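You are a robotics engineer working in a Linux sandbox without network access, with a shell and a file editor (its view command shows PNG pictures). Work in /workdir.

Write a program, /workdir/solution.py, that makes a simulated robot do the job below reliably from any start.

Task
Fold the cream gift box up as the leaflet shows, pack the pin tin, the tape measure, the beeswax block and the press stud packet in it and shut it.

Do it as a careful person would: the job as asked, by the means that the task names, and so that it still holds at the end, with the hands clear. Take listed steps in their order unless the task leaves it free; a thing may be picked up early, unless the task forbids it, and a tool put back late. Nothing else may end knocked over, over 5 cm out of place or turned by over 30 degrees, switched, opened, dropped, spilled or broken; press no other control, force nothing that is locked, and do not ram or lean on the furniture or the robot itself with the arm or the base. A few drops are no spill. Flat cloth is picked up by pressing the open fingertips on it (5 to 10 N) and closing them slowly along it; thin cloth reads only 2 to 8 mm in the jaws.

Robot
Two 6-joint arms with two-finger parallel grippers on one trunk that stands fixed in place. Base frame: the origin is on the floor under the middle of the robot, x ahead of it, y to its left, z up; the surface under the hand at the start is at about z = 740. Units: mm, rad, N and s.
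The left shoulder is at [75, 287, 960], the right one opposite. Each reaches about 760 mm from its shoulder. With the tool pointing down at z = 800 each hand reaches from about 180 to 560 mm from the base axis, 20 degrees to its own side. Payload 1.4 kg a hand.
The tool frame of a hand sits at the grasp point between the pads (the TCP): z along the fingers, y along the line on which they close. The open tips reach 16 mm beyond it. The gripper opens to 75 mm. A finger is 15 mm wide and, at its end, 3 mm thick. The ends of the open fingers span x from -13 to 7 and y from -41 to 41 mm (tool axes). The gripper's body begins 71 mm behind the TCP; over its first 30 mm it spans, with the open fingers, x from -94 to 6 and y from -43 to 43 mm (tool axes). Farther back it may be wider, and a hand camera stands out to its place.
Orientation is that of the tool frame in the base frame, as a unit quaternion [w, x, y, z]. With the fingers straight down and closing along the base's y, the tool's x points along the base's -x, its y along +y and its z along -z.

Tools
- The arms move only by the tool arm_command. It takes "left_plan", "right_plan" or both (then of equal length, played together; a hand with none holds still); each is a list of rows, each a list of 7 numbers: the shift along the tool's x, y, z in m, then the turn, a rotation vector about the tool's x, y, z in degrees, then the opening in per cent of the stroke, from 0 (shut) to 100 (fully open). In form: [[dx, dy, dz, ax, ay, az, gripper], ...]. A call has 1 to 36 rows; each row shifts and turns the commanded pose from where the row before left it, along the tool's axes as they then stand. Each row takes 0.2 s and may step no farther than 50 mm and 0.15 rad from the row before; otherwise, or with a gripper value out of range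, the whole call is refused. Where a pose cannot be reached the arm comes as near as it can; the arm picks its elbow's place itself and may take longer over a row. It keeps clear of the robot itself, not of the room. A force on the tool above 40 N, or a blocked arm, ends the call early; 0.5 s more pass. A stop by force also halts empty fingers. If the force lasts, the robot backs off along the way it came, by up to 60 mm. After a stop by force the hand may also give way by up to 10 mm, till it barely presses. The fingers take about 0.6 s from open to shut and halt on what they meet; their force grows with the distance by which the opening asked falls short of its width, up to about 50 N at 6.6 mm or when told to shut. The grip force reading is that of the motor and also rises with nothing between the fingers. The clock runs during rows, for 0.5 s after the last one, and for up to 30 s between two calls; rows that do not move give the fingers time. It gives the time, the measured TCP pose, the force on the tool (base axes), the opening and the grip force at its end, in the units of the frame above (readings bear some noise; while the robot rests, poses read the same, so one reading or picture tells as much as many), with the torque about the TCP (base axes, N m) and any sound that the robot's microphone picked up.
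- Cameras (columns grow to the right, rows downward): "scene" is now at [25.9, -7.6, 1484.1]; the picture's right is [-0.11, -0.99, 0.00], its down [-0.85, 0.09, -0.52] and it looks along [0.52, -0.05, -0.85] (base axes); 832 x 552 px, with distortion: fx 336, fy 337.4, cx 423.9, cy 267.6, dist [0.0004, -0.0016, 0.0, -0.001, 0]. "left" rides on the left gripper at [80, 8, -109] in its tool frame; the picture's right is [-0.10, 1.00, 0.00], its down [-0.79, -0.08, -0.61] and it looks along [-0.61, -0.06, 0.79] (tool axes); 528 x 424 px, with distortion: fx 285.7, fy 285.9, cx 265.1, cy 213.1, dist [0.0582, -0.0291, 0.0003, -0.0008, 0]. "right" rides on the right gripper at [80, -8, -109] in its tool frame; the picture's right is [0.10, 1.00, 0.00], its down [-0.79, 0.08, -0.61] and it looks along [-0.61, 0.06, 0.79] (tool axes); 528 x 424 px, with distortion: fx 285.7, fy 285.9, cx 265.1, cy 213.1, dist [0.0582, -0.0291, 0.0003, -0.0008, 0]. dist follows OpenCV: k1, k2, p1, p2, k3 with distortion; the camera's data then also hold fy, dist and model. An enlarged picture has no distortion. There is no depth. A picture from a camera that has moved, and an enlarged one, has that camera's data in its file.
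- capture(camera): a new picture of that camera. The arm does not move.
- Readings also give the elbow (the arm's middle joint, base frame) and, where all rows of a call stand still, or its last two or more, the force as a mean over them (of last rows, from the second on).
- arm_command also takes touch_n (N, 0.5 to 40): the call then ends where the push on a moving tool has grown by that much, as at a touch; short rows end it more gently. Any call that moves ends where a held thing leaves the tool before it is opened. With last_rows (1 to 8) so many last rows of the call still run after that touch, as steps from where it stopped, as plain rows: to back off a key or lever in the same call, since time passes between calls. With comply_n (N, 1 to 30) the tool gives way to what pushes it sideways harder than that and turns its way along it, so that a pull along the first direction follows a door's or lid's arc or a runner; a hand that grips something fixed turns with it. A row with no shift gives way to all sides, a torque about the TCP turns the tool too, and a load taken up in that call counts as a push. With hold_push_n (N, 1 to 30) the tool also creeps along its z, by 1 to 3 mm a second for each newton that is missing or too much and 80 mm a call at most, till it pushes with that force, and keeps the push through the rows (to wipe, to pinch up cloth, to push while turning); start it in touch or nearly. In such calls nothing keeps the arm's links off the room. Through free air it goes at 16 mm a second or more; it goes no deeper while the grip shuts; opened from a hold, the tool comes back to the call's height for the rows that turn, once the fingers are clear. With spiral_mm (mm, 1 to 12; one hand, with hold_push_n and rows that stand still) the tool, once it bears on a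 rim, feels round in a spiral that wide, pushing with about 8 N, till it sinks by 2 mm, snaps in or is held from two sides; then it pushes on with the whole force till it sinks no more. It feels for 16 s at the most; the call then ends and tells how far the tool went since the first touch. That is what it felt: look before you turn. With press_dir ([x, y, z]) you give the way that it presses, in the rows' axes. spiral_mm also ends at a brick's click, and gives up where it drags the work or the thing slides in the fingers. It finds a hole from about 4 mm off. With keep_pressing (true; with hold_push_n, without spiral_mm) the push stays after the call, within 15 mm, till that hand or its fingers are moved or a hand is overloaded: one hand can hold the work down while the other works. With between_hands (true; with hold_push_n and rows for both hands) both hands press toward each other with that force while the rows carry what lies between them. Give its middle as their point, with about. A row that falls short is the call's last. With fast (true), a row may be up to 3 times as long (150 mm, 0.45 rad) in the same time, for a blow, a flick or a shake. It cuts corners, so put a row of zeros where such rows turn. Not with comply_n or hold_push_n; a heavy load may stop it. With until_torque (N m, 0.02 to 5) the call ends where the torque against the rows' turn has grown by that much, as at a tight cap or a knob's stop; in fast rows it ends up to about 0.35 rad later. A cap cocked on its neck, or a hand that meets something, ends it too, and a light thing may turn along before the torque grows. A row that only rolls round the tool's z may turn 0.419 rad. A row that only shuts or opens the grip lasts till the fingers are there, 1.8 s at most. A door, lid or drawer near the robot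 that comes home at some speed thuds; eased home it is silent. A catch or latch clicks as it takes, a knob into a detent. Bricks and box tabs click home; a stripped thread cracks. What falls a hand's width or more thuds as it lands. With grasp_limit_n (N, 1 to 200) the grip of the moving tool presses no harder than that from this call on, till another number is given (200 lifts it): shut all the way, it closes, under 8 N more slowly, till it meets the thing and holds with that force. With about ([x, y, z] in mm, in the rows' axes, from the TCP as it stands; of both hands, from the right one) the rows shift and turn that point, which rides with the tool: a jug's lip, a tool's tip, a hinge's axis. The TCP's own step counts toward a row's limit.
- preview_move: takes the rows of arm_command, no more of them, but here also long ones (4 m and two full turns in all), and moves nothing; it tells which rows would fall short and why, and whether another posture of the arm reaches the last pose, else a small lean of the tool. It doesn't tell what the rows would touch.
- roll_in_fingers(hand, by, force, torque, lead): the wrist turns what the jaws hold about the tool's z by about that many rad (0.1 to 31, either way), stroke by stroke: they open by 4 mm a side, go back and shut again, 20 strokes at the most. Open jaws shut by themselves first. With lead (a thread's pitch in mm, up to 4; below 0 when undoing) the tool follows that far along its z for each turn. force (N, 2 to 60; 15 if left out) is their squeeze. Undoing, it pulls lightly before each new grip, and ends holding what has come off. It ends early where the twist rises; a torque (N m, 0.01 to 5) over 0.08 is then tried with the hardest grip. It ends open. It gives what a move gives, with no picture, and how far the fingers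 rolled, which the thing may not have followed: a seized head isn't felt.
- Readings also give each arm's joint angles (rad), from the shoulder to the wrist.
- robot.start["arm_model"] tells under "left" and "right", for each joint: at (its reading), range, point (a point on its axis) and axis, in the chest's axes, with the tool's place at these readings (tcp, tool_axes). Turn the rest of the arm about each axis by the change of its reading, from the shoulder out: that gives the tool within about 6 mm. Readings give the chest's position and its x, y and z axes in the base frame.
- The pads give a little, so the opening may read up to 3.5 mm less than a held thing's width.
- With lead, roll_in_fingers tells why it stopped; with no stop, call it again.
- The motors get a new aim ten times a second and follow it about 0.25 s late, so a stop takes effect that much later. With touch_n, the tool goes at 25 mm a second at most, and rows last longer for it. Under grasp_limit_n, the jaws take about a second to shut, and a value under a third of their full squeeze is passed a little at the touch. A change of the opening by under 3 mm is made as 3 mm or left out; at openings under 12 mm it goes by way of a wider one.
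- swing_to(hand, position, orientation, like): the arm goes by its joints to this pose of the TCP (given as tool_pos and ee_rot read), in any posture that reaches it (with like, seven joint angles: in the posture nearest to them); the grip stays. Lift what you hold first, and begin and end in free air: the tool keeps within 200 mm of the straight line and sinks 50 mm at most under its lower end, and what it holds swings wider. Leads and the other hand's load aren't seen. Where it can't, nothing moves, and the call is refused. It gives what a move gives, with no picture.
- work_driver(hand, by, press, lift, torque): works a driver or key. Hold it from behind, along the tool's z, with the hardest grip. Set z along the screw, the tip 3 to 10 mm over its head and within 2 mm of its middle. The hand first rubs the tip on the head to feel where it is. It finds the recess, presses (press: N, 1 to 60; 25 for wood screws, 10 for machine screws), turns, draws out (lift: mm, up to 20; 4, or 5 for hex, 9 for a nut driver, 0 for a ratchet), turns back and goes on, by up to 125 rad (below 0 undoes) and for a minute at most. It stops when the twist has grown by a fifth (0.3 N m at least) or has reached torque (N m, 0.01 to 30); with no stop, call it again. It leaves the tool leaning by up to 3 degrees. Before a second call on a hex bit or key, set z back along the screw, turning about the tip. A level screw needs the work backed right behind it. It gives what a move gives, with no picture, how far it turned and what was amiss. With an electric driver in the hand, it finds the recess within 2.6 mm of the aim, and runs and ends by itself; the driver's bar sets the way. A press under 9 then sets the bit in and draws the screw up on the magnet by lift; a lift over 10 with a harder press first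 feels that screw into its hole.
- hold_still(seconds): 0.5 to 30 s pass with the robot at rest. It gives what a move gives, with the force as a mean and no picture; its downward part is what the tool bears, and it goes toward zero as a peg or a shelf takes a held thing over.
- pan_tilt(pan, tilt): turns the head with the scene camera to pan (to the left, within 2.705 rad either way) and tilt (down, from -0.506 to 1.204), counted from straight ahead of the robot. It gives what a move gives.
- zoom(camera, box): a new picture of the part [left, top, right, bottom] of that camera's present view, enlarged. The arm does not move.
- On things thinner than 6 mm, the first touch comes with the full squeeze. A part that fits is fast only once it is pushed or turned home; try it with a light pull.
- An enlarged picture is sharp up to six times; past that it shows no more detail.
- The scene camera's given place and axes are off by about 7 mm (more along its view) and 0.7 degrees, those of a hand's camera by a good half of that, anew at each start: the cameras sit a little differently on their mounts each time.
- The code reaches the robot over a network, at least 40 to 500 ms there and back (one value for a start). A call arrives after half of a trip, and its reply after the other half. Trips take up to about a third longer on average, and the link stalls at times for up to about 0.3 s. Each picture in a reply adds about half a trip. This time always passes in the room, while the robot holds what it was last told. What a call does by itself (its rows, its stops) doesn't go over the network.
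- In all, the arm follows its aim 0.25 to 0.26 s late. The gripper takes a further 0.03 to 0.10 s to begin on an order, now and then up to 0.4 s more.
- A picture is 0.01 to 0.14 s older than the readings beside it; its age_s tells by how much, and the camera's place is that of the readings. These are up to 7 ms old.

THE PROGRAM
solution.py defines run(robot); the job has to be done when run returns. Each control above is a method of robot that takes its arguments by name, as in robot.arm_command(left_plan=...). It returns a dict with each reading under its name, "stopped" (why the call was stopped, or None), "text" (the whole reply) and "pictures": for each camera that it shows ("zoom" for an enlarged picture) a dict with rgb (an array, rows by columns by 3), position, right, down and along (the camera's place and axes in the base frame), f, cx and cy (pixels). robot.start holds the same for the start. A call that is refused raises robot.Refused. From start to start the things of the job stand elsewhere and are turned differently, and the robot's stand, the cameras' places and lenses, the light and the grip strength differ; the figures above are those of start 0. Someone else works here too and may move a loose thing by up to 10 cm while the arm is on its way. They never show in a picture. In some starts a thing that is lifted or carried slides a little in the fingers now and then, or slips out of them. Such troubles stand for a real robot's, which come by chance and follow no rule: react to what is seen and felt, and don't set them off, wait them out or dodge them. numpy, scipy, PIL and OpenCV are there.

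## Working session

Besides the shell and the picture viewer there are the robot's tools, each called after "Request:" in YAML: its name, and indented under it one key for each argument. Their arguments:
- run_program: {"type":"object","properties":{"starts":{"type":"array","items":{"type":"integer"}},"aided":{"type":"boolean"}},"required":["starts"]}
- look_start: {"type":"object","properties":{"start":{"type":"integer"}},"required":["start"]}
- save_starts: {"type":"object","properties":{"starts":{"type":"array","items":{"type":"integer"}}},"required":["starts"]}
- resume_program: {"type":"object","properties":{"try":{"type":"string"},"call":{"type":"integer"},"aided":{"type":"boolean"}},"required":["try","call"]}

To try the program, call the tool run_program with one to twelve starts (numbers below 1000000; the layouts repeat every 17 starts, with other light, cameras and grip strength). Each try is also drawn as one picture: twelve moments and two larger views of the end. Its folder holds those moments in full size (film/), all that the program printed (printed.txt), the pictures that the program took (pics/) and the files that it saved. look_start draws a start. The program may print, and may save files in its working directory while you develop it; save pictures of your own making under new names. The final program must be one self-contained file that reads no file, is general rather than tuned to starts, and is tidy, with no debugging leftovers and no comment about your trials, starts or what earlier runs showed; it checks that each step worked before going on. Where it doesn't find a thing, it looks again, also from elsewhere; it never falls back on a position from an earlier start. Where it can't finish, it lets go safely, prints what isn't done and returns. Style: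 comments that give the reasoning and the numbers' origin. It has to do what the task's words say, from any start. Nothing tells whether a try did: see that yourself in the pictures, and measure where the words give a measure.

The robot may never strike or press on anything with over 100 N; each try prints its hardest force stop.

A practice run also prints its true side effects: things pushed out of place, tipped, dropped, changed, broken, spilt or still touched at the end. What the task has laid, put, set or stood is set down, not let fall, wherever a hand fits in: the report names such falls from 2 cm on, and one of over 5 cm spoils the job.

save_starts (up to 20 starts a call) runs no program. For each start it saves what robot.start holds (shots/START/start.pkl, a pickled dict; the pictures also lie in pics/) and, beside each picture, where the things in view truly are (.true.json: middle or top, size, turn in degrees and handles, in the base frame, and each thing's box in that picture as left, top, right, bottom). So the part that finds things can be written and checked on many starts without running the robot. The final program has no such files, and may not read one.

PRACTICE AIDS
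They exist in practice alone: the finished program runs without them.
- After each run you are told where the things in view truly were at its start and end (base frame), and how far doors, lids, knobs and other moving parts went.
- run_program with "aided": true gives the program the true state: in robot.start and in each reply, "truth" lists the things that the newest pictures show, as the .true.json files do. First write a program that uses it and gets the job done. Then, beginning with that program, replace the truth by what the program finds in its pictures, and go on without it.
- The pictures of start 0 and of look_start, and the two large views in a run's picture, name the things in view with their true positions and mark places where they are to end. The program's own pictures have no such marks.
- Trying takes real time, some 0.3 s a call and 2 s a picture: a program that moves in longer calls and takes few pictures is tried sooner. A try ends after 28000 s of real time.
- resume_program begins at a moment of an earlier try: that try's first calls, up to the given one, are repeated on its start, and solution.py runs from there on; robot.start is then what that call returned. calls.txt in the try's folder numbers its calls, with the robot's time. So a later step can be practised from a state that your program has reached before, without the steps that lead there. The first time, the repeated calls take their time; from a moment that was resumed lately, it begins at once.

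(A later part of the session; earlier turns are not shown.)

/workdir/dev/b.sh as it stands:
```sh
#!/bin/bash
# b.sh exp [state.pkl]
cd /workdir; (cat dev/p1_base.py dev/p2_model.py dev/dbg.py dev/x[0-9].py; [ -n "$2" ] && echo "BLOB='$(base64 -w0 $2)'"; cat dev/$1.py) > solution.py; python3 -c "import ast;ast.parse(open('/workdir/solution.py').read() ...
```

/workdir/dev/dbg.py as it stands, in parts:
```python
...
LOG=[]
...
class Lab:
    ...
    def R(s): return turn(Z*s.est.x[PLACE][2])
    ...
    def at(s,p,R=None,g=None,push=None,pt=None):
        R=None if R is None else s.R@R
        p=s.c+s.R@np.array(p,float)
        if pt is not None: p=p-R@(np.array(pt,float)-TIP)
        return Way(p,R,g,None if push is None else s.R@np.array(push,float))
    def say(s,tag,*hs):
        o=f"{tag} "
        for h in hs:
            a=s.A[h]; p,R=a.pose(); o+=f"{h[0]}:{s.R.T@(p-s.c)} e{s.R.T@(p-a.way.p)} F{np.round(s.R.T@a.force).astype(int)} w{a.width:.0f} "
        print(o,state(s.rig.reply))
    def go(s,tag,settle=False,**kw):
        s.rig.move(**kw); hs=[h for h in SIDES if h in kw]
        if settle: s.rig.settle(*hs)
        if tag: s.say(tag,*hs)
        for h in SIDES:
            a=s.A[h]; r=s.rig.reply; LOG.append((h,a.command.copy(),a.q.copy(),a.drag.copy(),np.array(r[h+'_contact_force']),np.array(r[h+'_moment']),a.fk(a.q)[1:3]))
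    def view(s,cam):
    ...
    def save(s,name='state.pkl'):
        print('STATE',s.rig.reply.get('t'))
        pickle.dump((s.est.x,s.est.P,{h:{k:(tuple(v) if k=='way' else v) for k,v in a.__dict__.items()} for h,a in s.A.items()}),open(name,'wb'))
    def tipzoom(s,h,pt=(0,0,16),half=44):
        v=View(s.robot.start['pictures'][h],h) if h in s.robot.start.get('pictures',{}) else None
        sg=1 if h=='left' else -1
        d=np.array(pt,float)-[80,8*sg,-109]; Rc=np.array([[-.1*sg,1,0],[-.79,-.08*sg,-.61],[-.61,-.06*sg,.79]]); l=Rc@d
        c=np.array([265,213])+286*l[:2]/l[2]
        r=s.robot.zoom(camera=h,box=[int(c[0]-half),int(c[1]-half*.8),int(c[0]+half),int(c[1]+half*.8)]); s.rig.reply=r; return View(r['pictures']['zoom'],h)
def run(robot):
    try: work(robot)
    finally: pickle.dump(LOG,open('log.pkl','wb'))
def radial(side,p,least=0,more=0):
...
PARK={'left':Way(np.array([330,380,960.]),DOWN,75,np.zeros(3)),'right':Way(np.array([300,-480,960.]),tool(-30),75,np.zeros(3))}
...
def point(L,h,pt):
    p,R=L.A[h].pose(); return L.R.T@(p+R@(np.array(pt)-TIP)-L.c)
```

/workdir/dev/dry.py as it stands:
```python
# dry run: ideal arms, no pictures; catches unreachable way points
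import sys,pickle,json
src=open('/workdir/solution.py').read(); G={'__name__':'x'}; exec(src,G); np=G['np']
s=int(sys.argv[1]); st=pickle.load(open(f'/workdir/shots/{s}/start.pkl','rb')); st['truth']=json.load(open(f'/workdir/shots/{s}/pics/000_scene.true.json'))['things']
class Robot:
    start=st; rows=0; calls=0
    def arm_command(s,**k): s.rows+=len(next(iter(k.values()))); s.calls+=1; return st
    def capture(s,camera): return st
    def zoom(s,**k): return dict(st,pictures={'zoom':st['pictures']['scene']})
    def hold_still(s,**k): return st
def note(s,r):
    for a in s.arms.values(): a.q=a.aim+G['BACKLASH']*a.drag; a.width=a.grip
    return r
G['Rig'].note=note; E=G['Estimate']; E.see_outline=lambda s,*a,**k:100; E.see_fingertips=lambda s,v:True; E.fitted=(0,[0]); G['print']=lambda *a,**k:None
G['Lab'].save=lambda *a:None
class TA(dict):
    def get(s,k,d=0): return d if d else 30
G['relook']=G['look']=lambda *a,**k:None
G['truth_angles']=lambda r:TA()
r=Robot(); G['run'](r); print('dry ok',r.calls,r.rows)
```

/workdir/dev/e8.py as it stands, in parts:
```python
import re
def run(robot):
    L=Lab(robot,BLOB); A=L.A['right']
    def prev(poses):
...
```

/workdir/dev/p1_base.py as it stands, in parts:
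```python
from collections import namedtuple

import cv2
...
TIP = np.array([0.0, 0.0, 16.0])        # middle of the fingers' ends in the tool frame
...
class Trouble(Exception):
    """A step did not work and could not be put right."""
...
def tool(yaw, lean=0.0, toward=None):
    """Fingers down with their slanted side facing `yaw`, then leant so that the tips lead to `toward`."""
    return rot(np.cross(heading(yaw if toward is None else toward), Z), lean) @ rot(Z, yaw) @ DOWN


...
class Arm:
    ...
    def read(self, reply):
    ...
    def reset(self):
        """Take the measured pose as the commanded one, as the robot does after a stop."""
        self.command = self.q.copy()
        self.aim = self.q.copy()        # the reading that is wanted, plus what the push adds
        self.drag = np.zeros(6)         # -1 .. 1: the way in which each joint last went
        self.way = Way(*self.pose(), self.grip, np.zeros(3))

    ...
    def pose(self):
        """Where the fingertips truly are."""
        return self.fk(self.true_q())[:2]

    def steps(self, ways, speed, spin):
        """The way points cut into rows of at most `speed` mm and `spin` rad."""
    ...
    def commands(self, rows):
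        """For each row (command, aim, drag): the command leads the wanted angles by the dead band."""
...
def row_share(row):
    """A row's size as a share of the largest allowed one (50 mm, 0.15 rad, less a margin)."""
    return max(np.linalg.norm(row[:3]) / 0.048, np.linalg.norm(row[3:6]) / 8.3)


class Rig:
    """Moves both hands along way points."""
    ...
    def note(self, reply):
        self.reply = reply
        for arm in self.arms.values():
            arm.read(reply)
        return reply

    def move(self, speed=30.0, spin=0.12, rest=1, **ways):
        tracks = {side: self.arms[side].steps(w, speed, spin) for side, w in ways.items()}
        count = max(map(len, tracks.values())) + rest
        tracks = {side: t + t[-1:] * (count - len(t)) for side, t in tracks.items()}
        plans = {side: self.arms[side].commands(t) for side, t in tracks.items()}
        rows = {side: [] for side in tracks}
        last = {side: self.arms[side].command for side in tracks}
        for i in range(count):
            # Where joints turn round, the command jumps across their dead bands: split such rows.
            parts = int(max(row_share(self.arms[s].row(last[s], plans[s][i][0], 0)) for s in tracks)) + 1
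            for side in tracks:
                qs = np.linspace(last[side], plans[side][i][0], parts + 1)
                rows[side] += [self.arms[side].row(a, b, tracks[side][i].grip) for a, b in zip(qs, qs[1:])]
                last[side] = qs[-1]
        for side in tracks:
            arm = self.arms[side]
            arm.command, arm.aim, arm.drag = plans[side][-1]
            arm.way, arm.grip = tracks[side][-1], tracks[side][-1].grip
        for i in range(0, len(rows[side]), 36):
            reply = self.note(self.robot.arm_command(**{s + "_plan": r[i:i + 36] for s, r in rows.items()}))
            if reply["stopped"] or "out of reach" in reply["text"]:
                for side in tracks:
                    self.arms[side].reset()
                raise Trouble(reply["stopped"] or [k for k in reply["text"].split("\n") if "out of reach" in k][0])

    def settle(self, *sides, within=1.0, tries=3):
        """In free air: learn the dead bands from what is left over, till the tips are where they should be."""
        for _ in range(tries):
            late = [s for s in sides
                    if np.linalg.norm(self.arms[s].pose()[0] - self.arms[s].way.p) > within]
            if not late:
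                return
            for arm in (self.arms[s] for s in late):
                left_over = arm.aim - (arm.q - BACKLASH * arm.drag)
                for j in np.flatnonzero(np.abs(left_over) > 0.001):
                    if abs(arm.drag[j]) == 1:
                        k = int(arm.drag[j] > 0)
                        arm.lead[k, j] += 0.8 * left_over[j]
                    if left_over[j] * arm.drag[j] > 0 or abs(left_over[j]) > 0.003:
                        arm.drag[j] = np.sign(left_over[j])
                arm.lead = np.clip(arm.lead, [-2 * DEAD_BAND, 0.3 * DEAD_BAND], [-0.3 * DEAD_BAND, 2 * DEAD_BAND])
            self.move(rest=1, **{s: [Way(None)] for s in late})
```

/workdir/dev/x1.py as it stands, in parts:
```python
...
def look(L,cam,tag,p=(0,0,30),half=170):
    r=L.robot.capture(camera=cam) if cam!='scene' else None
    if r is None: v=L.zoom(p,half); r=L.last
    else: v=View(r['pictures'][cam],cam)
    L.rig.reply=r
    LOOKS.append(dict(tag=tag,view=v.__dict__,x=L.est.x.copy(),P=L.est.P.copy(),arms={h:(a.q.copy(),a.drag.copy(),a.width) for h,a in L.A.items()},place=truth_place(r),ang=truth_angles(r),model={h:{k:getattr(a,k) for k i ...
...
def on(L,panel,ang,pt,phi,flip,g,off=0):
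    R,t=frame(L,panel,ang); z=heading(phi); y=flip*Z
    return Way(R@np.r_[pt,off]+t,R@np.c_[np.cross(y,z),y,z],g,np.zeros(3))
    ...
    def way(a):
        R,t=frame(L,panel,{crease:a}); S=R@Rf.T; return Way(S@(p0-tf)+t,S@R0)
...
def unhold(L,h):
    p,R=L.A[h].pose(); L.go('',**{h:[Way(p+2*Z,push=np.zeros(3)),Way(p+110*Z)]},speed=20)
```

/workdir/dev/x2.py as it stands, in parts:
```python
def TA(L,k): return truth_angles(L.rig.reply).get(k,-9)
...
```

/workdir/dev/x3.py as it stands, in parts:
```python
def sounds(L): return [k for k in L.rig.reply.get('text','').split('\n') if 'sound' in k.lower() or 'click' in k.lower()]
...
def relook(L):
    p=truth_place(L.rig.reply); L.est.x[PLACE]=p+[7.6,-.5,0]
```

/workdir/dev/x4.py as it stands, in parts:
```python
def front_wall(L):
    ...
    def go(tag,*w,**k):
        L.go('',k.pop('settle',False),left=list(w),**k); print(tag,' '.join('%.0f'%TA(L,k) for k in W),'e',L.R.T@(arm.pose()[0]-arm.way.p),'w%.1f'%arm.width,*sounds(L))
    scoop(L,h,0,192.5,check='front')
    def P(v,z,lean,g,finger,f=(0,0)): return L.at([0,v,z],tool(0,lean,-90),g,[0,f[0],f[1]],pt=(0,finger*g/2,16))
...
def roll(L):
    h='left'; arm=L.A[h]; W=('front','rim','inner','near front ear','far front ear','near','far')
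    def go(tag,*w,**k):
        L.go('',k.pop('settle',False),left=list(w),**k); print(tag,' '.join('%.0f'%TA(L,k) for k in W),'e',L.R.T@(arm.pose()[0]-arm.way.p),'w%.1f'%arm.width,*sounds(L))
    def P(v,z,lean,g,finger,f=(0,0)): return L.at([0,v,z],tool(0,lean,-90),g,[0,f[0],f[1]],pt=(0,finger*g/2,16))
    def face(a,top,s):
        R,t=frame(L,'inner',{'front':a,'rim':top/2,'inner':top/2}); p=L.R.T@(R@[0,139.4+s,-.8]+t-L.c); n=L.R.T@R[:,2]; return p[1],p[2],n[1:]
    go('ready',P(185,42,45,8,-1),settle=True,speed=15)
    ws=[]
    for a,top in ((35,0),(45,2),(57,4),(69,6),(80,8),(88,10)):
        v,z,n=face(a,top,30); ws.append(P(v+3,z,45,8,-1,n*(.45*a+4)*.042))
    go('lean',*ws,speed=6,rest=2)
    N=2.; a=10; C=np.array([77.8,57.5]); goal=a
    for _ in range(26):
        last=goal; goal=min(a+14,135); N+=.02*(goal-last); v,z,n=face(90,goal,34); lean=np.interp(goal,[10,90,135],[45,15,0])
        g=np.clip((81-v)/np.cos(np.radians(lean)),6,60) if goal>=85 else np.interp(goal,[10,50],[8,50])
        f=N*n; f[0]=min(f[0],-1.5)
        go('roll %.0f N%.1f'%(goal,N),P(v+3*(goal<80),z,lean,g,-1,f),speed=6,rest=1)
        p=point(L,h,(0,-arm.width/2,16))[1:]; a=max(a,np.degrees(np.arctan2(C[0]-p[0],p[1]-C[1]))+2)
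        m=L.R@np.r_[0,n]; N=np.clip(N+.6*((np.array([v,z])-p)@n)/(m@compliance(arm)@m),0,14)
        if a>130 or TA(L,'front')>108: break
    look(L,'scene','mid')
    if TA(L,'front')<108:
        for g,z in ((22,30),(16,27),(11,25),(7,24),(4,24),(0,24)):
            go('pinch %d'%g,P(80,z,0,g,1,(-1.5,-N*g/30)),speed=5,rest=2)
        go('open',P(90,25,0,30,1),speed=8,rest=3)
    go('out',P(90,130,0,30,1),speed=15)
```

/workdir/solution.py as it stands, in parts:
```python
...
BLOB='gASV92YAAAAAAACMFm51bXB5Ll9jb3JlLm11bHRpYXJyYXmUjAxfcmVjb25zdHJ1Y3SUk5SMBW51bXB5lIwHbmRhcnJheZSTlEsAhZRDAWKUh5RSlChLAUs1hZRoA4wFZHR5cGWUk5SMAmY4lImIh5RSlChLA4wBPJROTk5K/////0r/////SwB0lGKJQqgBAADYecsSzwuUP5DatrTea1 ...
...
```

```bash
cd /workdir; python3 - <<'EOF'
s=open('dev/dbg.py').read()
s=s.replace("        if tag: s.say(tag,*hs)\n","        if tag: s.say(tag,*hs)\n        s.mark()\n")
s=s.replace("    def tipzoom(","    def mark(s):\n        STATES[round(s.rig.reply.get('t') or 0,1)]=pickle.dumps((s.est.x,s.est.P,{h:{k:(tuple(v) if k=='way' else v) for k,v in a.__dict__.items()} for h,a in s.A.items()}))\n    def tipzoom(")
s=s.replace("LOG=[]","LOG=[]; STATES={}")
s=s.replace("finally: pickle.dump(LOG,open('log.pkl','wb'))","finally: pickle.dump(STATES,open('states.pkl','wb'))")
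open('dev/dbg.py','w').write(s)
EOF
cat > dev/r.sh <<'EOF'
#!/bin/bash
# r.sh exp run time : builds from the state at that robot time, prints the call number
cd /workdir; python3 - $2 $3 <<'EOP'
import sys,pickle,glob
d=glob.glob(f'runs/{sys.argv[1]}_*')[0]; S=pickle.load(open(d+'/states.pkl','rb')); t=min(S,key=lambda k:abs(k-float(sys.argv[2])))
open('/tmp/st.pkl','wb').write(S[t]); c=[l for l in open(d+'/calls.txt') if l.split()[0].isdigit()]
print(d,t,min(c,key=lambda l:abs(float(l.split()[1])-t)).strip())
EOP
dev/b.sh $1 /tmp/st.pkl; python3 dev/dry.py ${4:-1}
EOF
chmod +x dev/r.sh
python3 - <<'EOF'
s=open('/workdir/dev/x4.py').read()
s=s.replace("if a>130 or","if a>122 or").replace("print(tag,' '","print('%.1f'%L.rig.reply.get('t',0),tag,' '")
s=s[:s.index("    look(L,'scene','mid')")]+'''    for g,z in ((22,28),(18,20),(16,13),(13,9),(10,8),(7,8),(4,8),(0,8)):
        go('pinch %d'%g,P(80,z,0,g,1,(-1.5,-N*max(0,g-10)/20)),speed=5,rest=2); print('     gf',L.rig.reply.get('left_grasp_force'))
    look(L,'left','pinch')
    go('open',P(90,10,0,30,1),speed=8,rest=3)
    look(L,'left','open')
    go('out',P(90,130,0,30,1),speed=15)
'''
open('/workdir/dev/x4.py','w').write(s)
EOF
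cat > dev/e18.py <<'EOF'
def work(robot):
    L=Lab(robot,BLOB); at=L.at
    roll(L)
    L.go('',left=[PARK['left']]); unhold(L,'right'); L.go('',right=[PARK['right']]); relook(L); look(L,'scene','front'); L.save()
EOF
dev/b.sh e18 runs/041_start1/s3.pkl; python3 dev/dry.py 1
```

```text
dry ok 24 130
```

Request:
resume_program:
  try: "041_start1"
  call: 320
  aided: true

```text
start 1: the program crashed; ended at 778 s after 17 calls; force stops 0; side effects: kit box is still touched; kit box front is still touched; kit box inner is still touched; picture: runs/042_start1/film.png
truly, at the start (base frame, mm): cream gift box middle [390.0, -72.0, 741.0], turned -171.0 degrees; pin tin middle [363.0, 257.0, 749.0], turned -130.0 degrees; cream gift box inside top [390.0, -73.0, 742.0], turned -171.0 degrees; tape measure middle [277.0, 201.0, 750.0], turned 71.0 degrees; beeswax block middle [636.0, 234.0, 749.0], turned 78.0 degrees; press stud packet middle [453.0, 190.0, 749.0], turned 133.0 degrees; cream gift box right front ear middle [251.0, 14.0, 741.0], turned to -0.0 degrees (shut 90.0, open 0.0); cream gift box right side middle [268.0, -91.0, 741.0], turned to 0.0 degrees (shut 90.0, open 0.0); cream gift box front wall middle [373.0, 34.0, 741.0], turned to -0.0 degrees (shut 90.0, open 0.0); cream gift box inner wall middle [364.0, 93.0, 741.0], turned to -0.0 degrees (shut 90.0, open 0.0); cream gift box wall top middle [368.0, 64.0, 741.0], turned to -0.0 degrees (shut 90.0, open 0.0); cream gift box right back ear middle [285.0, -196.0, 741.0], turned to 0.0 degrees (shut 90.0, open 0.0); cream gift box back wall middle [407.0, -177.0, 741.0], turned to -0.0 degrees (shut 90.0, open 0.0); cream gift box left front ear middle [495.0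, 53.0, 741.0], turned to -0.0 degrees (shut 90.0, open 0.0); cream gift box left side middle [512.0, -52.0, 741.0], turned to 0.0 degrees (shut 90.0, open 0.0); cream gift box right lid wing middle [311.0, -301.0, 741.0], turned to 0.0 degrees (shut 90.0, open 0.0)
truly, at the end (base frame, mm): cream gift box middle [380.0, -117.0, 741.0], turned -171.0 degrees; pin tin middle [363.0, 257.0, 749.0], turned -130.0 degrees; cream gift box inside top [380.0, -118.0, 742.0], turned -171.0 degrees; tape measure middle [277.0, 201.0, 750.0], turned 71.0 degrees; beeswax block middle [636.0, 234.0, 749.0], turned 78.0 degrees; press stud packet middle [453.0, 190.0, 749.0], turned 133.0 degrees; cream gift box wall top middle [369.0, -41.0, 795.0], turned to 102.5 degrees (shut 90.0, open 0.0); cream gift box inner wall middle [371.0, -58.0, 772.0], turned to 43.2 degrees (shut 90.0, open 0.0); cream gift box front wall middle [368.0, -38.0, 769.0], turned to 90.4 degrees (shut 90.0, open 0.0); cream gift box right back ear middle [327.0, -206.0, 768.0], turned to 84.6 degrees (shut 90.0, open 0.0); cream gift box back wall middle [396.0, -223.0, 741.0], turned to 0.0 degrees (shut 90.0, open 0.0); cream gift box left front ear middle [434.0, -30.0, 768.0], turned to 90.0 degrees (shut 90.0, open 0.0); cream gift box right front ear middle [303.0, -50.0, 768.0], turned to 90.0 degrees (shut 90.0, open 0.0); cream gift box left back ear middle [458.0, -184.0, 768.0], turned to 87.4 degrees (shut 90.0, open 0.0); cream gift box right side middle [286.0, -131.0, 769.0], turned to 90.5 degrees (shut 90.0, open 0.0); cream gift box left side middle [475.0, -102.0, 769.0], turned to 90.1 degrees (shut 90.0, open 0.0)
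truly, parts that move: cream gift box right front ear turns from 90 (shut) to 0 (open) degrees: -0 at the start, -0 to 95 on the way, 90 at the end; cream gift box right side turns from 90 (shut) to 0 (open) degrees: 0 at the start, 0 to 90.5 on the way, 90.5 at the end; cream gift box front wall turns from 90 (shut) to 0 (open) degrees: -0 at the start, -0 to 90.5 on the way, 90.4 at the end; cream gift box inner wall turns from 90 (shut) to 0 (open) degrees: -0 at the start, -0 to 43.2 on the way, 43.2 at the end; cream gift box wall top turns from 90 (shut) to 0 (open) degrees: -0 at the start, -0 to 102.8 on the way, 102.5 at the end; cream gift box right back ear turns from 90 (shut) to 0 (open) degrees: 0 at the start, 0 to 84.7 on the way, 84.6 at the end; cream gift box back wall turns from 90 (shut) to 0 (open) degrees: -0 at the start, -0 to -0 on the way, 0 at the end; cream gift box left front ear turns from 90 (shut) to 0 (open) degrees: -0 at the start, -0 to 90.2 on the way, 90 at the end
756.1 ready 38 1 1 89 87 84 89 e [-3.3  1.1 -2.9] w8.6
762.2 lean 88 4 3 89 90 84 89 e [-0.7 -0.3  3.3] w8.6
763.7 roll 24 N2.3 90 10 9 91 90 84 89 e [ 0.6 -2.1  4.5] w22.6
765.0 roll 32 N3.4 90 14 13 91 90 84 89 e [ 2.1 -3.9  4.5] w30.4
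766.4 roll 41 N4.4 90 22 14 92 90 84 89 e [ 2.2 -6.9  5.4] w40.6
767.7 roll 52 N5.2 90 31 14 92 90 84 89 e [ 2.2 -8.   5.3] w49.5
769.1 roll 61 N6.2 90 43 13 94 90 84 89 e [ 1.8 -7.3  1.1] w49.5
770.5 roll 74 N6.3 90 59 13 95 90 85 89 e [ 1.5 -5.1 -2.9] w49.9
772.0 roll 90 N6.0 90 83 12 94 90 89 89 e [ 0.5  2.  -7.3] w39.8
773.5 roll 115 N5.3 90 97 11 93 90 90 90 e [ 0.8 -0.7 -1.2] w36.7
774.9 roll 128 N5.5 90 102 14 91 90 90 90 e [ 0.9 -0.9  2.5] w32.8
776.2 roll 135 N5.9 90 103 19 91 90 90 90 e [ 0.6 -1.   4.6] w30.0
Traceback (most recent call last):
  File "solution.py", line 572, in run
    try: work(robot)
         ~~~~^^^^^^^
  File "solution.py", line 838, in work
    roll(L)
    ~~~~^^^
  File "solution.py", line 830, in roll
    go('pinch %d'%g,P(80,z,0,g,1,(-1.5,-N*max(0,g-10)/20)),speed=5,rest=2); print('     gf',L.rig.reply.get('left_grasp_force'))
    ~~^^^^^^^^^^^^^^^^^^^^^^^^^^^^^^^^^^^^^^^^^^^^^^^^^^^^^^^^^^^^^^^^^^^^
  File "solution.py", line 811, in go
    L.go('',k.pop('settle',False),left=list(w),**k); print('%.1f'%L.rig.reply.get('t',0),tag,' '.join('%.0f'%TA(L,k) for k in W),'e',L.R.T@(arm.pose()[0]-arm.way.p),'w%.1f'%arm.width,*sounds(L))
    ~~~~^^^^^^^^^^^^^^^^^^^^^^^^^^^^^^^^^^^^^^^^^^^
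  File "solution.py", line 537, in go
    s.rig.move(**kw); hs=[h for h in SIDES if h in kw]
    ~~~~~~~~~~^^^^^^
  File "solution.py", line 206, in move
    raise Trouble(reply["stopped"] or [k for k in reply["text"].split("\n") if "out of reach" in k][0])
<run_path>.Trouble: stopped in row 3 (left hand): the held thing left the tool; the commanded pose is now the measured one
```

```bash
cd /workdir; python3 - <<'EOF'
s=open('dev/p1_base.py').read()
a=s.index("    def move(self"); b=s.index("    def settle(self")
s=s[:a]+'''    def move(self, speed=30.0, spin=0.12, rest=1, **ways):
        """Go along the way points and stand for `rest` rows; tells whether something slid out of the jaws."""
        tracks = {side: self.arms[side].steps(w, speed, spin) for side, w in ways.items()}
        count = max(map(len, tracks.values())) + rest
        tracks = {side: t + t[-1:] * (count - len(t)) for side, t in tracks.items()}
        arms = {side: self.arms[side] for side in tracks}
        plans = {side: arms[side].commands(t) for side, t in tracks.items()}
        done, slid = 0, False
        while done < count:
            rows, owners = {side: [] for side in arms}, []
            for i in range(done, count):
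                # Where joints turn round, the command jumps across their dead bands: split such rows.
                parts = int(max(row_share(arm.row(arm.command, plans[s][i][0], 0)) for s, arm in arms.items())) + 1
                if len(owners) + parts > 36:
                    break
                owners += [i] * parts
                for side, arm in arms.items():
                    qs = np.linspace(arm.command, plans[side][i][0], parts + 1)
                    rows[side] += [arm.row(a, b, tracks[side][i].grip) for a, b in zip(qs, qs[1:])]
                    arm.command, arm.aim, arm.drag = plans[side][i]
                    arm.way, arm.grip = tracks[side][i], tracks[side][i].grip
            reply = self.note(self.robot.arm_command(**{side + "_plan": r for side, r in rows.items()}))
            stop, done = reply["stopped"] or "", owners[-1] + 1
            if "left the tool" in stop:
                # Card that is only steered between the fingers ends calls this way too: carry on.
                for arm in arms.values():
                    arm.command = arm.q.copy()
                row = re.search(r"row (\\d+)", stop)
                done, slid = min(owners[min(int(row[1]), len(owners)) - 1 if row else -1] + 1, count - 1), True
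                print('   LEFT', reply["text"][:400])
            elif stop or "out of reach" in reply["text"]:
                for arm in arms.values():
                    arm.reset()
                raise Trouble(stop or [k for k in reply["text"].split("\\n") if "out of reach" in k][0])
        return slid

'''+s[b:]
s=s.replace("from collections import namedtuple\n","import re\nfrom collections import namedtuple\n")
open('dev/p1_base.py','w').write(s)
EOF
cat > dev/e19.py <<'EOF'
def work(robot):
    L=Lab(robot,BLOB); at=L.at; N=6
    h='left'; arm=L.A[h]; W=('front','rim','inner','near front ear','far front ear','near','far')
    def go(tag,*w,**k):
        L.go('',k.pop('settle',False),left=list(w),**k); print('%.1f'%L.rig.reply.get('t',0),tag,' '.join('%.0f'%TA(L,k) for k in W),'e',L.R.T@(arm.pose()[0]-arm.way.p),'w%.1f'%arm.width,'gf',L.rig.reply.get('left_grasp_force'),L.A['right'].force,*sounds(L))
    def P(v,z,lean,g,finger,f=(0,0)): return L.at([0,v,z],tool(0,lean,-90),g,[0,f[0],f[1]],pt=(0,finger*g/2,16))
    for g,z in ((24,30),(20,22),(20,14),(19,9),(15,8),(11,8),(7,8),(4,8),(0,8)):
        go('pinch %d'%g,P(80,z,0,g,1,(-1.5,-N*max(0,z-8)/25)),speed=5,rest=2)
    look(L,'left','pinch')
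    go('open',P(90,10,0,30,1),speed=8,rest=3)
    look(L,'left','open')
    go('out',P(90,130,0,30,1),speed=15)
    L.go('',left=[PARK['left']]); unhold(L,'right'); L.go('',right=[PARK['right']]); relook(L); look(L,'scene','front'); L.save()
EOF
dev/r.sh e19 042 776.2
```

```text
runs/042_start1 776.2 336 776.2 s arm_command
dry ok 14 81
```

Request:
resume_program:
  try: "042_start1"
  call: 336
  aided: true

```text
start 1: the program ran to its end; ended at 811 s after 19 calls; force stops 0; side effects: none; picture: runs/043_start1/film.png
truly, at the start (base frame, mm): cream gift box middle [390.0, -72.0, 741.0], turned -171.0 degrees; pin tin middle [363.0, 257.0, 749.0], turned -130.0 degrees; cream gift box inside top [390.0, -73.0, 742.0], turned -171.0 degrees; tape measure middle [277.0, 201.0, 750.0], turned 71.0 degrees; beeswax block middle [636.0, 234.0, 749.0], turned 78.0 degrees; press stud packet middle [453.0, 190.0, 749.0], turned 133.0 degrees; cream gift box right front ear middle [251.0, 14.0, 741.0], turned to -0.0 degrees (shut 90.0, open 0.0); cream gift box right side middle [268.0, -91.0, 741.0], turned to 0.0 degrees (shut 90.0, open 0.0); cream gift box front wall middle [373.0, 34.0, 741.0], turned to -0.0 degrees (shut 90.0, open 0.0); cream gift box inner wall middle [364.0, 93.0, 741.0], turned to -0.0 degrees (shut 90.0, open 0.0); cream gift box wall top middle [368.0, 64.0, 741.0], turned to -0.0 degrees (shut 90.0, open 0.0); cream gift box right back ear middle [285.0, -196.0, 741.0], turned to 0.0 degrees (shut 90.0, open 0.0); cream gift box back wall middle [407.0, -177.0, 741.0], turned to -0.0 degrees (shut 90.0, open 0.0); cream gift box left front ear middle [495.0, 53.0, 741.0], turned to -0.0 degrees (shut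 90.0, open 0.0); cream gift box left side middle [512.0, -52.0, 741.0], turned to 0.0 degrees (shut 90.0, open 0.0); cream gift box right lid wing middle [311.0, -301.0, 741.0], turned to 0.0 degrees (shut 90.0, open 0.0)
truly, at the end (base frame, mm): cream gift box middle [380.0, -115.0, 741.0], turned -171.0 degrees; pin tin middle [363.0, 257.0, 749.0], turned -130.0 degrees; cream gift box inside top [381.0, -116.0, 742.0], turned -171.0 degrees; tape measure middle [277.0, 201.0, 750.0], turned 71.0 degrees; beeswax block middle [636.0, 234.0, 749.0], turned 78.0 degrees; press stud packet middle [453.0, 190.0, 749.0], turned 133.0 degrees; cream gift box right lid wing middle [299.0, -344.0, 741.0], turned to 0.1 degrees (shut 90.0, open 0.0); cream gift box lid flap middle [427.0, -422.0, 741.0], turned to 0.0 degrees (shut 90.0, open 0.0); cream gift box lid middle [412.0, -323.0, 741.0], turned to -0.0 degrees (shut 90.0, open 0.0); cream gift box right back ear middle [326.0, -204.0, 768.0], turned to 84.5 degrees (shut 90.0, open 0.0); cream gift box back wall middle [396.0, -221.0, 741.0], turned to -0.0 degrees (shut 90.0, open 0.0); cream gift box left lid wing middle [525.0, -310.0, 741.0], turned to 0.1 degrees (shut 90.0, open 0.0); cream gift box left back ear middle [458.0, -183.0, 768.0], turned to 87.2 degrees (shut 90.0, open 0.0); cream gift box right side middle [286.0, -129.0, 769.0], turned to 90.5 degrees (shut 90.0, open 0.0); cream gift box wall top middle [364.0, -3.0, 787.0], turned to 58.8 degrees (shut 90.0, open 0.0)
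truly, parts that move: cream gift box right front ear turns from 90 (shut) to 0 (open) degrees: -0 at the start, -0 to 95 on the way, 88.8 at the end; cream gift box right side turns from 90 (shut) to 0 (open) degrees: 0 at the start, 0 to 90.5 on the way, 90.5 at the end; cream gift box front wall turns from 90 (shut) to 0 (open) degrees: -0 at the start, -0 to 90.5 on the way, 51.8 at the end; cream gift box inner wall turns from 90 (shut) to 0 (open) degrees: -0 at the start, -0 to 78.7 on the way, 43.8 at the end; cream gift box wall top turns from 90 (shut) to 0 (open) degrees: -0 at the start, -0 to 102.9 on the way, 58.8 at the end; cream gift box right back ear turns from 90 (shut) to 0 (open) degrees: 0 at the start, 0 to 84.7 on the way, 84.5 at the end; cream gift box back wall turns from 90 (shut) to 0 (open) degrees: -0 at the start, -0 to -0 on the way, -0 at the end; cream gift box left front ear turns from 90 (shut) to 0 (open) degrees: -0 at the start, -0 to 90.2 on the way, 88 at the end
778.4 pinch 24 90 103 38 90 90 90 90 e [ 0.5 -0.3  1.7] w24.6 gf 1.4 [ 1.5  0.  17.5]
   LEFT t: 780.2
left_tool_pos: [374.9, -40.9, 788.0]
left_ee_rot: [-0.028, -0.099, 0.995, -0.009]
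left_contact_force: [0.0, -0.5, 0.8]
left_moment: [0.02, -0.09, 0.02]
left_width: 19.9
left_grasp_force: 1.2
left_joint angles: [0.73, 1.059, 0.0, 1.005, 1.101, 1.517, 0.929]
left_elbow: [245.9, 133.0, 1088.8]
right_tool_pos: [372.1, -174.8, 754.4]
right_ee_rot: [0.054, -0.114, 0.967, 0.223]
right_contact_fo
781.6 pinch 20 89 99 54 90 90 90 90 e [1.4 0.4 5.9] w19.9 gf 1.9 [ 0.4 -0.9  1.4]
783.4 pinch 20 90 99 54 90 90 90 90 e [ 1.3  0.1 14. ] w19.9 gf 2.1 [0.3 1.1 1.4]
785.2 pinch 19 90 100 56 90 90 90 90 e [ 1.4 -0.4 18.7] w18.3 gf 2.4 [-0.4 -0.4  0.2]
786.7 pinch 15 90 100 62 90 90 90 90 e [ 1.7 -1.4 19.4] w14.8 gf 2.9 [ 0.2 -1.9  1. ]
788.8 pinch 11 89 97 68 90 90 90 90 e [ 1.5 -2.5 19.2] w13.3 gf 18.8 [-0.7 -1.1  0.9]
790.4 pinch 7 89 94 71 90 90 90 90 e [ 1.6 -4.6 19.2] w12.5 gf 53.9 [ 0.2 -0.6  1.2]
791.9 pinch 4 89 92 74 90 90 90 90 e [ 2.1 -6.1 19.2] w12.1 gf 53.8 [ 1.4 -1.4  0.3]
793.5 pinch 0 89 89 78 90 90 90 90 e [ 1.9 -7.9 19.1] w11.3 gf 53.9 [-0.2 -0.3  1.7]
795.8 open 89 88 70 90 90 90 90 e [ 4.8 -2.6  6.6] w30.4 gf 0.4 [-0.6 -0.2  0.9]
799.3 out 52 59 44 89 88 90 90 e [ 1.5  5.7 -5.4] w30.4 gf 0.0 [ 0.5 -0.6  0.8]
   zoom [(380.0, -115.0, 741.0, 9.0, 0)]{'near back ear': 84, 'far back ear': 87, 'near': 90, 'rim': 58}
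STATE None
```

```bash
cd /workdir; python3 - <<'EOF'
s=open('dev/p1_base.py').read()
s=s.replace('''                for arm in arms.values():
                    arm.command = arm.q.copy()
''','''                # Any stop sets both arms' commands back, so the other arm has to be told again too.
                for side, arm in self.arms.items():
                    if side not in arms:
                        arms[side], tracks[side] = arm, [arm.way] * count
                        plans[side] = [(arm.command, arm.aim, arm.drag)] * count
                    arm.command = arm.q.copy()
''').replace('''                for arm in arms.values():
                    arm.reset()''','''                for arm in self.arms.values() if stop else arms.values():
                    arm.reset()''').replace("print('   LEFT', reply[\"text\"][:400])","print('   LEFT')")
open('dev/p1_base.py','w').write(s)
s=open('dev/e19.py').read()
a=s.index("    for g,z in"); b=s.index("    look(L,'left','pinch')")
s=s[:a]+'''    for g,z,f in ((25,28,7),(25,18,8),(25,10,8),(25,5,8),(25,5,12)):
        go('down %d'%z,P(80,z,0,g,1,(-1.5,-f)),speed=5,rest=2)
        if point(L,h,TIP)[2]<8: break
    for g in (20,16,12,8,4,0):
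        go('pinch %d'%g,P(80,5,0,g,1,(-1.5,-2)),speed=5,rest=2)
'''+s[b:]
open('dev/e19.py','w').write(s)
EOF
dev/r.sh e19 042 776.2
```

```text
runs/042_start1 776.2 336 776.2 s arm_command
dry ok 12 77
```

Request:
resume_program:
  try: "042_start1"
  call: 336
  aided: true

```text
start 1: the program ran to its end; ended at 814 s after 20 calls; force stops 0; side effects: none; picture: runs/044_start1/film.png
truly, at the start (base frame, mm): cream gift box middle [390.0, -72.0, 741.0], turned -171.0 degrees; pin tin middle [363.0, 257.0, 749.0], turned -130.0 degrees; cream gift box inside top [390.0, -73.0, 742.0], turned -171.0 degrees; tape measure middle [277.0, 201.0, 750.0], turned 71.0 degrees; beeswax block middle [636.0, 234.0, 749.0], turned 78.0 degrees; press stud packet middle [453.0, 190.0, 749.0], turned 133.0 degrees; cream gift box right front ear middle [251.0, 14.0, 741.0], turned to -0.0 degrees (shut 90.0, open 0.0); cream gift box right side middle [268.0, -91.0, 741.0], turned to 0.0 degrees (shut 90.0, open 0.0); cream gift box front wall middle [373.0, 34.0, 741.0], turned to -0.0 degrees (shut 90.0, open 0.0); cream gift box inner wall middle [364.0, 93.0, 741.0], turned to -0.0 degrees (shut 90.0, open 0.0); cream gift box wall top middle [368.0, 64.0, 741.0], turned to -0.0 degrees (shut 90.0, open 0.0); cream gift box right back ear middle [285.0, -196.0, 741.0], turned to 0.0 degrees (shut 90.0, open 0.0); cream gift box back wall middle [407.0, -177.0, 741.0], turned to -0.0 degrees (shut 90.0, open 0.0); cream gift box left front ear middle [495.0, 53.0, 741.0], turned to -0.0 degrees (shut 90.0, open 0.0); cream gift box left side middle [512.0, -52.0, 741.0], turned to 0.0 degrees (shut 90.0, open 0.0); cream gift box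 right lid wing middle [311.0, -301.0, 741.0], turned to 0.0 degrees (shut 90.0, open 0.0)
truly, at the end (base frame, mm): cream gift box middle [380.0, -117.0, 741.0], turned -171.0 degrees; pin tin middle [363.0, 257.0, 749.0], turned -130.0 degrees; cream gift box inside top [381.0, -118.0, 742.0], turned -171.0 degrees; tape measure middle [277.0, 201.0, 750.0], turned 71.0 degrees; beeswax block middle [636.0, 234.0, 749.0], turned 78.0 degrees; press stud packet middle [453.0, 190.0, 749.0], turned 133.0 degrees; cream gift box right lid wing middle [300.0, -346.0, 741.0], turned to 0.1 degrees (shut 90.0, open 0.0); cream gift box lid flap middle [427.0, -424.0, 741.0], turned to 0.0 degrees (shut 90.0, open 0.0); cream gift box lid middle [412.0, -325.0, 741.0], turned to -0.0 degrees (shut 90.0, open 0.0); cream gift box right back ear middle [326.0, -206.0, 768.0], turned to 84.6 degrees (shut 90.0, open 0.0); cream gift box back wall middle [396.0, -223.0, 741.0], turned to -0.0 degrees (shut 90.0, open 0.0); cream gift box left lid wing middle [525.0, -312.0, 741.0], turned to 0.1 degrees (shut 90.0, open 0.0); cream gift box left back ear middle [458.0, -185.0, 768.0], turned to 87.4 degrees (shut 90.0, open 0.0); cream gift box right side middle [286.0, -131.0, 769.0], turned to 90.5 degrees (shut 90.0, open 0.0)
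truly, parts that move: cream gift box right front ear turns from 90 (shut) to 0 (open) degrees: -0 at the start, -0 to 90.6 on the way, 89.6 at the end; cream gift box right side turns from 90 (shut) to 0 (open) degrees: 0 at the start, 0 to 90.5 on the way, 90.5 at the end; cream gift box front wall turns from 90 (shut) to 0 (open) degrees: -0 at the start, -0 to 90.4 on the way, 89.7 at the end; cream gift box inner wall turns from 90 (shut) to 0 (open) degrees: -0 at the start, -0 to 107.2 on the way, 105.2 at the end; cream gift box wall top turns from 90 (shut) to 0 (open) degrees: -0 at the start, -0 to 102.8 on the way, 73.3 at the end; cream gift box right back ear turns from 90 (shut) to 0 (open) degrees: 0 at the start, 0 to 84.6 on the way, 84.6 at the end; cream gift box back wall turns from 90 (shut) to 0 (open) degrees: -0 at the start, -0 to -0 on the way, -0 at the end; cream gift box left front ear turns from 90 (shut) to 0 (open) degrees: -0 at the start, -0 to 90 on the way, 89.6 at the end
   LEFT
780.9 down 28 90 102 54 90 90 90 90 e [  0.5   0.2 -15.2] w26.1 gf 0.0 [-0.2  0.7 17.9]
782.6 down 18 90 102 59 90 90 90 90 e [  1.5   0.6 -12.6] w23.4 gf 1.9 [ 0.4 -0.3 16.8]
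   LEFT
786.0 pinch 20 89 95 70 90 90 90 90 e [ 2.2  0.  -0.1] w19.9 gf 3.4 [ 4.3 -0.9 17.4]
   LEFT
790.0 pinch 16 90 73 104 90 90 90 90 e [ 5.6 -1.8 -1.9] w16.0 gf 0.3 [-0.4 -0.6 17. ]
791.5 pinch 12 90 73 104 90 90 90 90 e [ 5.5 -1.6 -2. ] w12.1 gf 0.7 [ 0.1 -0.9 19.2]
793.0 pinch 8 90 73 104 90 90 90 90 e [ 5.8 -1.9 -1.9] w8.6 gf 2.8 [-0.3 -0.7 18.5]
795.1 pinch 4 90 73 107 90 90 90 90 e [ 6.5 -2.3 -1.9] w5.9 gf 17.3 [ 0.  -0.3 18. ]
796.7 pinch 0 90 73 107 90 90 90 90 e [ 6.9 -3.9 -1.9] w5.5 gf 53.7 [-0.3 -1.6 18.4]
799.0 open 90 73 106 90 90 90 90 e [ 2.4  5.7 -0.5] w29.6 gf 0.1 [-0.7 -0.5 18.1]
802.4 out 90 73 105 90 90 90 90 e [ 2.   4.9 -5.8] w29.6 gf 0.0 [-0.4 -0.7 17.9]
   zoom [(380.0, -117.0, 741.0, 9.0, 0)]{'near back ear': 84, 'far back ear': 87, 'near': 90}
STATE None
```

```bash
cd /workdir; python3 - <<'EOF'
s=open('dev/dbg.py').read()
s+='''
_note=Rig.note
def note(s,r):
    for k in r.get('text','').split('\\n'):
        if any(w in k.lower() for w in ('sound','click','thud','heard')): print('   SOUND',r.get('t'),k)
    return _note(s,r)
Rig.note=note
'''
open('dev/dbg.py','w').write(s)
EOF
cat > dev/e20.py <<'EOF'
def work(robot):
    L=Lab(robot,BLOB); at=L.at; N=6
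    h='left'; arm=L.A[h]; W=('front','rim','inner')
    def go(tag,*w,**k):
        L.go('',k.pop('settle',False),left=list(w),**k); print('%.1f'%L.rig.reply.get('t',0),tag,' '.join('%.1f'%TA(L,k) for k in W),'e',L.R.T@(arm.pose()[0]-arm.way.p),'w%.1f'%arm.width,'gf',L.rig.reply.get('left_grasp_force'),arm.force)
    def P(v,z,lean,g,finger,f=(0,0)): return L.at([0,v,z],tool(0,lean,-90),g,[0,f[0],f[1]],pt=(0,finger*g/2,16))
    for g in (20,12,4):
        go('pinch %d'%g,P(80,5,0,g,1,(-1.5,-2)),speed=5,rest=2)
    go('open',P(88,10,0,24,1),speed=8,rest=3)
    go('out',P(88,90,0,24,1),speed=15)
    L.go('',left=[at([0,170,150],tool(0,10,-90),75)])
    unhold(L,'right'); L.go('',right=[at([50,20,60],tool(90,-5),75)],speed=20); look(L,'right','tabs'); L.tipzoom('right',(-60,0,70),90)
    L.go('',right=[PARK['right']])
    go('over',P(75,75,0,0,0),settle=True,speed=20); go('over',P(75,57,0,0,0),speed=4)
    for f in (5,10,15,20): go('press %d'%f,P(75,57,0,0,0,(0,-f)),speed=4,rest=2)
    go('off',P(75,60,0,0,0),P(75,100,0,0,0),speed=10)
    L.go('',left=[PARK['left']]); relook(L); look(L,'scene','front'); L.save()
EOF
dev/r.sh e20 044 782.6
```

```text
runs/044_start1 782.6 340 782.6 s arm_command
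dry ok 17 123
```

Request:
resume_program:
  try: "044_start1"
  call: 340
  aided: true

```text
start 1: the program crashed; ended at 803 s after 10 calls; force stops 0; side effects: none; picture: runs/045_start1/film.png
truly, at the start (base frame, mm): cream gift box middle [390.0, -72.0, 741.0], turned -171.0 degrees; pin tin middle [363.0, 257.0, 749.0], turned -130.0 degrees; cream gift box inside top [390.0, -73.0, 742.0], turned -171.0 degrees; tape measure middle [277.0, 201.0, 750.0], turned 71.0 degrees; beeswax block middle [636.0, 234.0, 749.0], turned 78.0 degrees; press stud packet middle [453.0, 190.0, 749.0], turned 133.0 degrees; cream gift box right front ear middle [251.0, 14.0, 741.0], turned to -0.0 degrees (shut 90.0, open 0.0); cream gift box right side middle [268.0, -91.0, 741.0], turned to 0.0 degrees (shut 90.0, open 0.0); cream gift box front wall middle [373.0, 34.0, 741.0], turned to -0.0 degrees (shut 90.0, open 0.0); cream gift box inner wall middle [364.0, 93.0, 741.0], turned to -0.0 degrees (shut 90.0, open 0.0); cream gift box wall top middle [368.0, 64.0, 741.0], turned to -0.0 degrees (shut 90.0, open 0.0); cream gift box right back ear middle [285.0, -196.0, 741.0], turned to 0.0 degrees (shut 90.0, open 0.0); cream gift box back wall middle [407.0, -177.0, 741.0], turned to -0.0 degrees (shut 90.0, open 0.0); cream gift box left front ear middle [495.0, 53.0, 741.0], turned to -0.0 degrees (shut 90.0, open 0.0); cream gift box left side middle [512.0, -52.0, 741.0], turned to 0.0 degrees (shut 90.0, open 0.0); cream gift box right lid wing middle [311.0, -301.0, 741.0], turned to 0.0 degrees (shut 90.0, open 0.0)
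truly, at the end (base frame, mm): cream gift box middle [380.0, -117.0, 741.0], turned -171.0 degrees; pin tin middle [363.0, 257.0, 749.0], turned -130.0 degrees; cream gift box inside top [381.0, -118.0, 742.0], turned -171.0 degrees; tape measure middle [277.0, 201.0, 750.0], turned 71.0 degrees; beeswax block middle [636.0, 234.0, 749.0], turned 78.0 degrees; press stud packet middle [453.0, 190.0, 749.0], turned 133.0 degrees; cream gift box left side middle [475.0, -103.0, 769.0], turned to 90.1 degrees (shut 90.0, open 0.0); cream gift box left front ear middle [435.0, -30.0, 768.0], turned to 89.6 degrees (shut 90.0, open 0.0); cream gift box wall top middle [369.0, -40.0, 797.0], turned to 73.2 degrees (shut 90.0, open 0.0); cream gift box inner wall middle [369.0, -43.0, 770.0], turned to 105.4 degrees (shut 90.0, open 0.0); cream gift box front wall middle [369.0, -38.0, 769.0], turned to 89.7 degrees (shut 90.0, open 0.0); cream gift box left back ear middle [458.0, -185.0, 768.0], turned to 87.4 degrees (shut 90.0, open 0.0); cream gift box back wall middle [396.0, -223.0, 741.0], turned to 0.0 degrees (shut 90.0, open 0.0); cream gift box right side middle [286.0, -131.0, 769.0], turned to 90.5 degrees (shut 90.0, open 0.0); cream gift box right back ear middle [326.0, -206.0, 768.0], turned to 84.6 degrees (shut 90.0, open 0.0); cream gift box lid middle [412.0, -325.0, 741.0], turned to -0.0 degrees (shut 90.0, open 0.0)
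truly, parts that move: cream gift box right front ear turns from 90 (shut) to 0 (open) degrees: -0 at the start, -0 to 90.6 on the way, 89.6 at the end; cream gift box right side turns from 90 (shut) to 0 (open) degrees: 0 at the start, 0 to 90.5 on the way, 90.5 at the end; cream gift box front wall turns from 90 (shut) to 0 (open) degrees: -0 at the start, -0 to 90.4 on the way, 89.7 at the end; cream gift box inner wall turns from 90 (shut) to 0 (open) degrees: -0 at the start, -0 to 106.8 on the way, 105.4 at the end; cream gift box wall top turns from 90 (shut) to 0 (open) degrees: -0 at the start, -0 to 102.8 on the way, 73.2 at the end; cream gift box right back ear turns from 90 (shut) to 0 (open) degrees: 0 at the start, 0 to 84.6 on the way, 84.6 at the end; cream gift box back wall turns from 90 (shut) to 0 (open) degrees: -0 at the start, -0 to -0 on the way, 0 at the end; cream gift box left front ear turns from 90 (shut) to 0 (open) degrees: -0 at the start, -0 to 90 on the way, 89.6 at the end
   LEFT
786.9 pinch 20 89.2 93.4 72.2 e [ 2.2 -0.  -1.1] w19.9 gf 1.6 [ 0.9 -2.3 -0.5]
788.5 pinch 12 89.5 74.4 101.1 e [ 2.  -0.2 -0.6] w10.1 gf 7.4 [ 9.2 -6.4  0.9]
790.5 pinch 4 89.8 73.5 106.8 e [ 3.6 -1.7 -1.6] w6.2 gf 13.7 [ 7.1 -6.6  0.2]
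792.2 open 89.7 73.2 105.6 e [ 2.1  5.2 -5. ] w24.2 gf 0.1 [ 1.8 -1.1 -4. ]
794.6 out 89.7 73.1 105.6 e [ 3.   5.6 -3.4] w24.2 gf 0.0 [ 0.1 -0.4 -4.4]
Traceback (most recent call last):
  File "solution.py", line 588, in run
    try: work(robot)
         ~~~~^^^^^^^
  File "solution.py", line 870, in work
    unhold(L,'right'); L.go('',right=[at([50,20,60],tool(90,-5),75)],speed=20); look(L,'right','tabs'); L.tipzoom('right',(-60,0,70),90)
                       ~~~~^^^^^^^^^^^^^^^^^^^^^^^^^^^^^^^^^^^^^^^^^^^^^^^^^^^
  File "solution.py", line 553, in go
    s.rig.move(**kw); hs=[h for h in SIDES if h in kw]
    ~~~~~~~~~~^^^^^^
  File "solution.py", line 221, in move
    raise Trouble(stop or [k for k in reply["text"].split("\n") if "out of reach" in k][0])
<run_path>.Trouble: right hand out of reach, approached as far as the arm can: row 14 (row 14: the arm would meet the other arm; short by 5.0 mm and 0.07 rad)
```

```bash
cd /workdir; python3 - <<'EOF'
s=open('dev/e20.py').read()
a=s.index("    for g in (20"); b=s.index("    unhold(L,'right')")
s=s[:a]+"    L.go('',left=[PARK['left']])\n"+s[b:]
s=s.replace("    L.go('',left=[PARK['left']]); relook(L)","    L.go('',left=[PARK['left']]); L.go('',right=[at([50,20,60],tool(90,-5),75)],speed=20); look(L,'right','tabs'); L.tipzoom('right',(-60,0,70),90); L.go('',right=[PARK['right']]); relook(L)")
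open('dev/e20.py','w').write(s)
EOF
dev/r.sh e20 045 794.6
```

```text
runs/045_start1 794.6 347 794.6 s arm_command
dry ok 14 174
```

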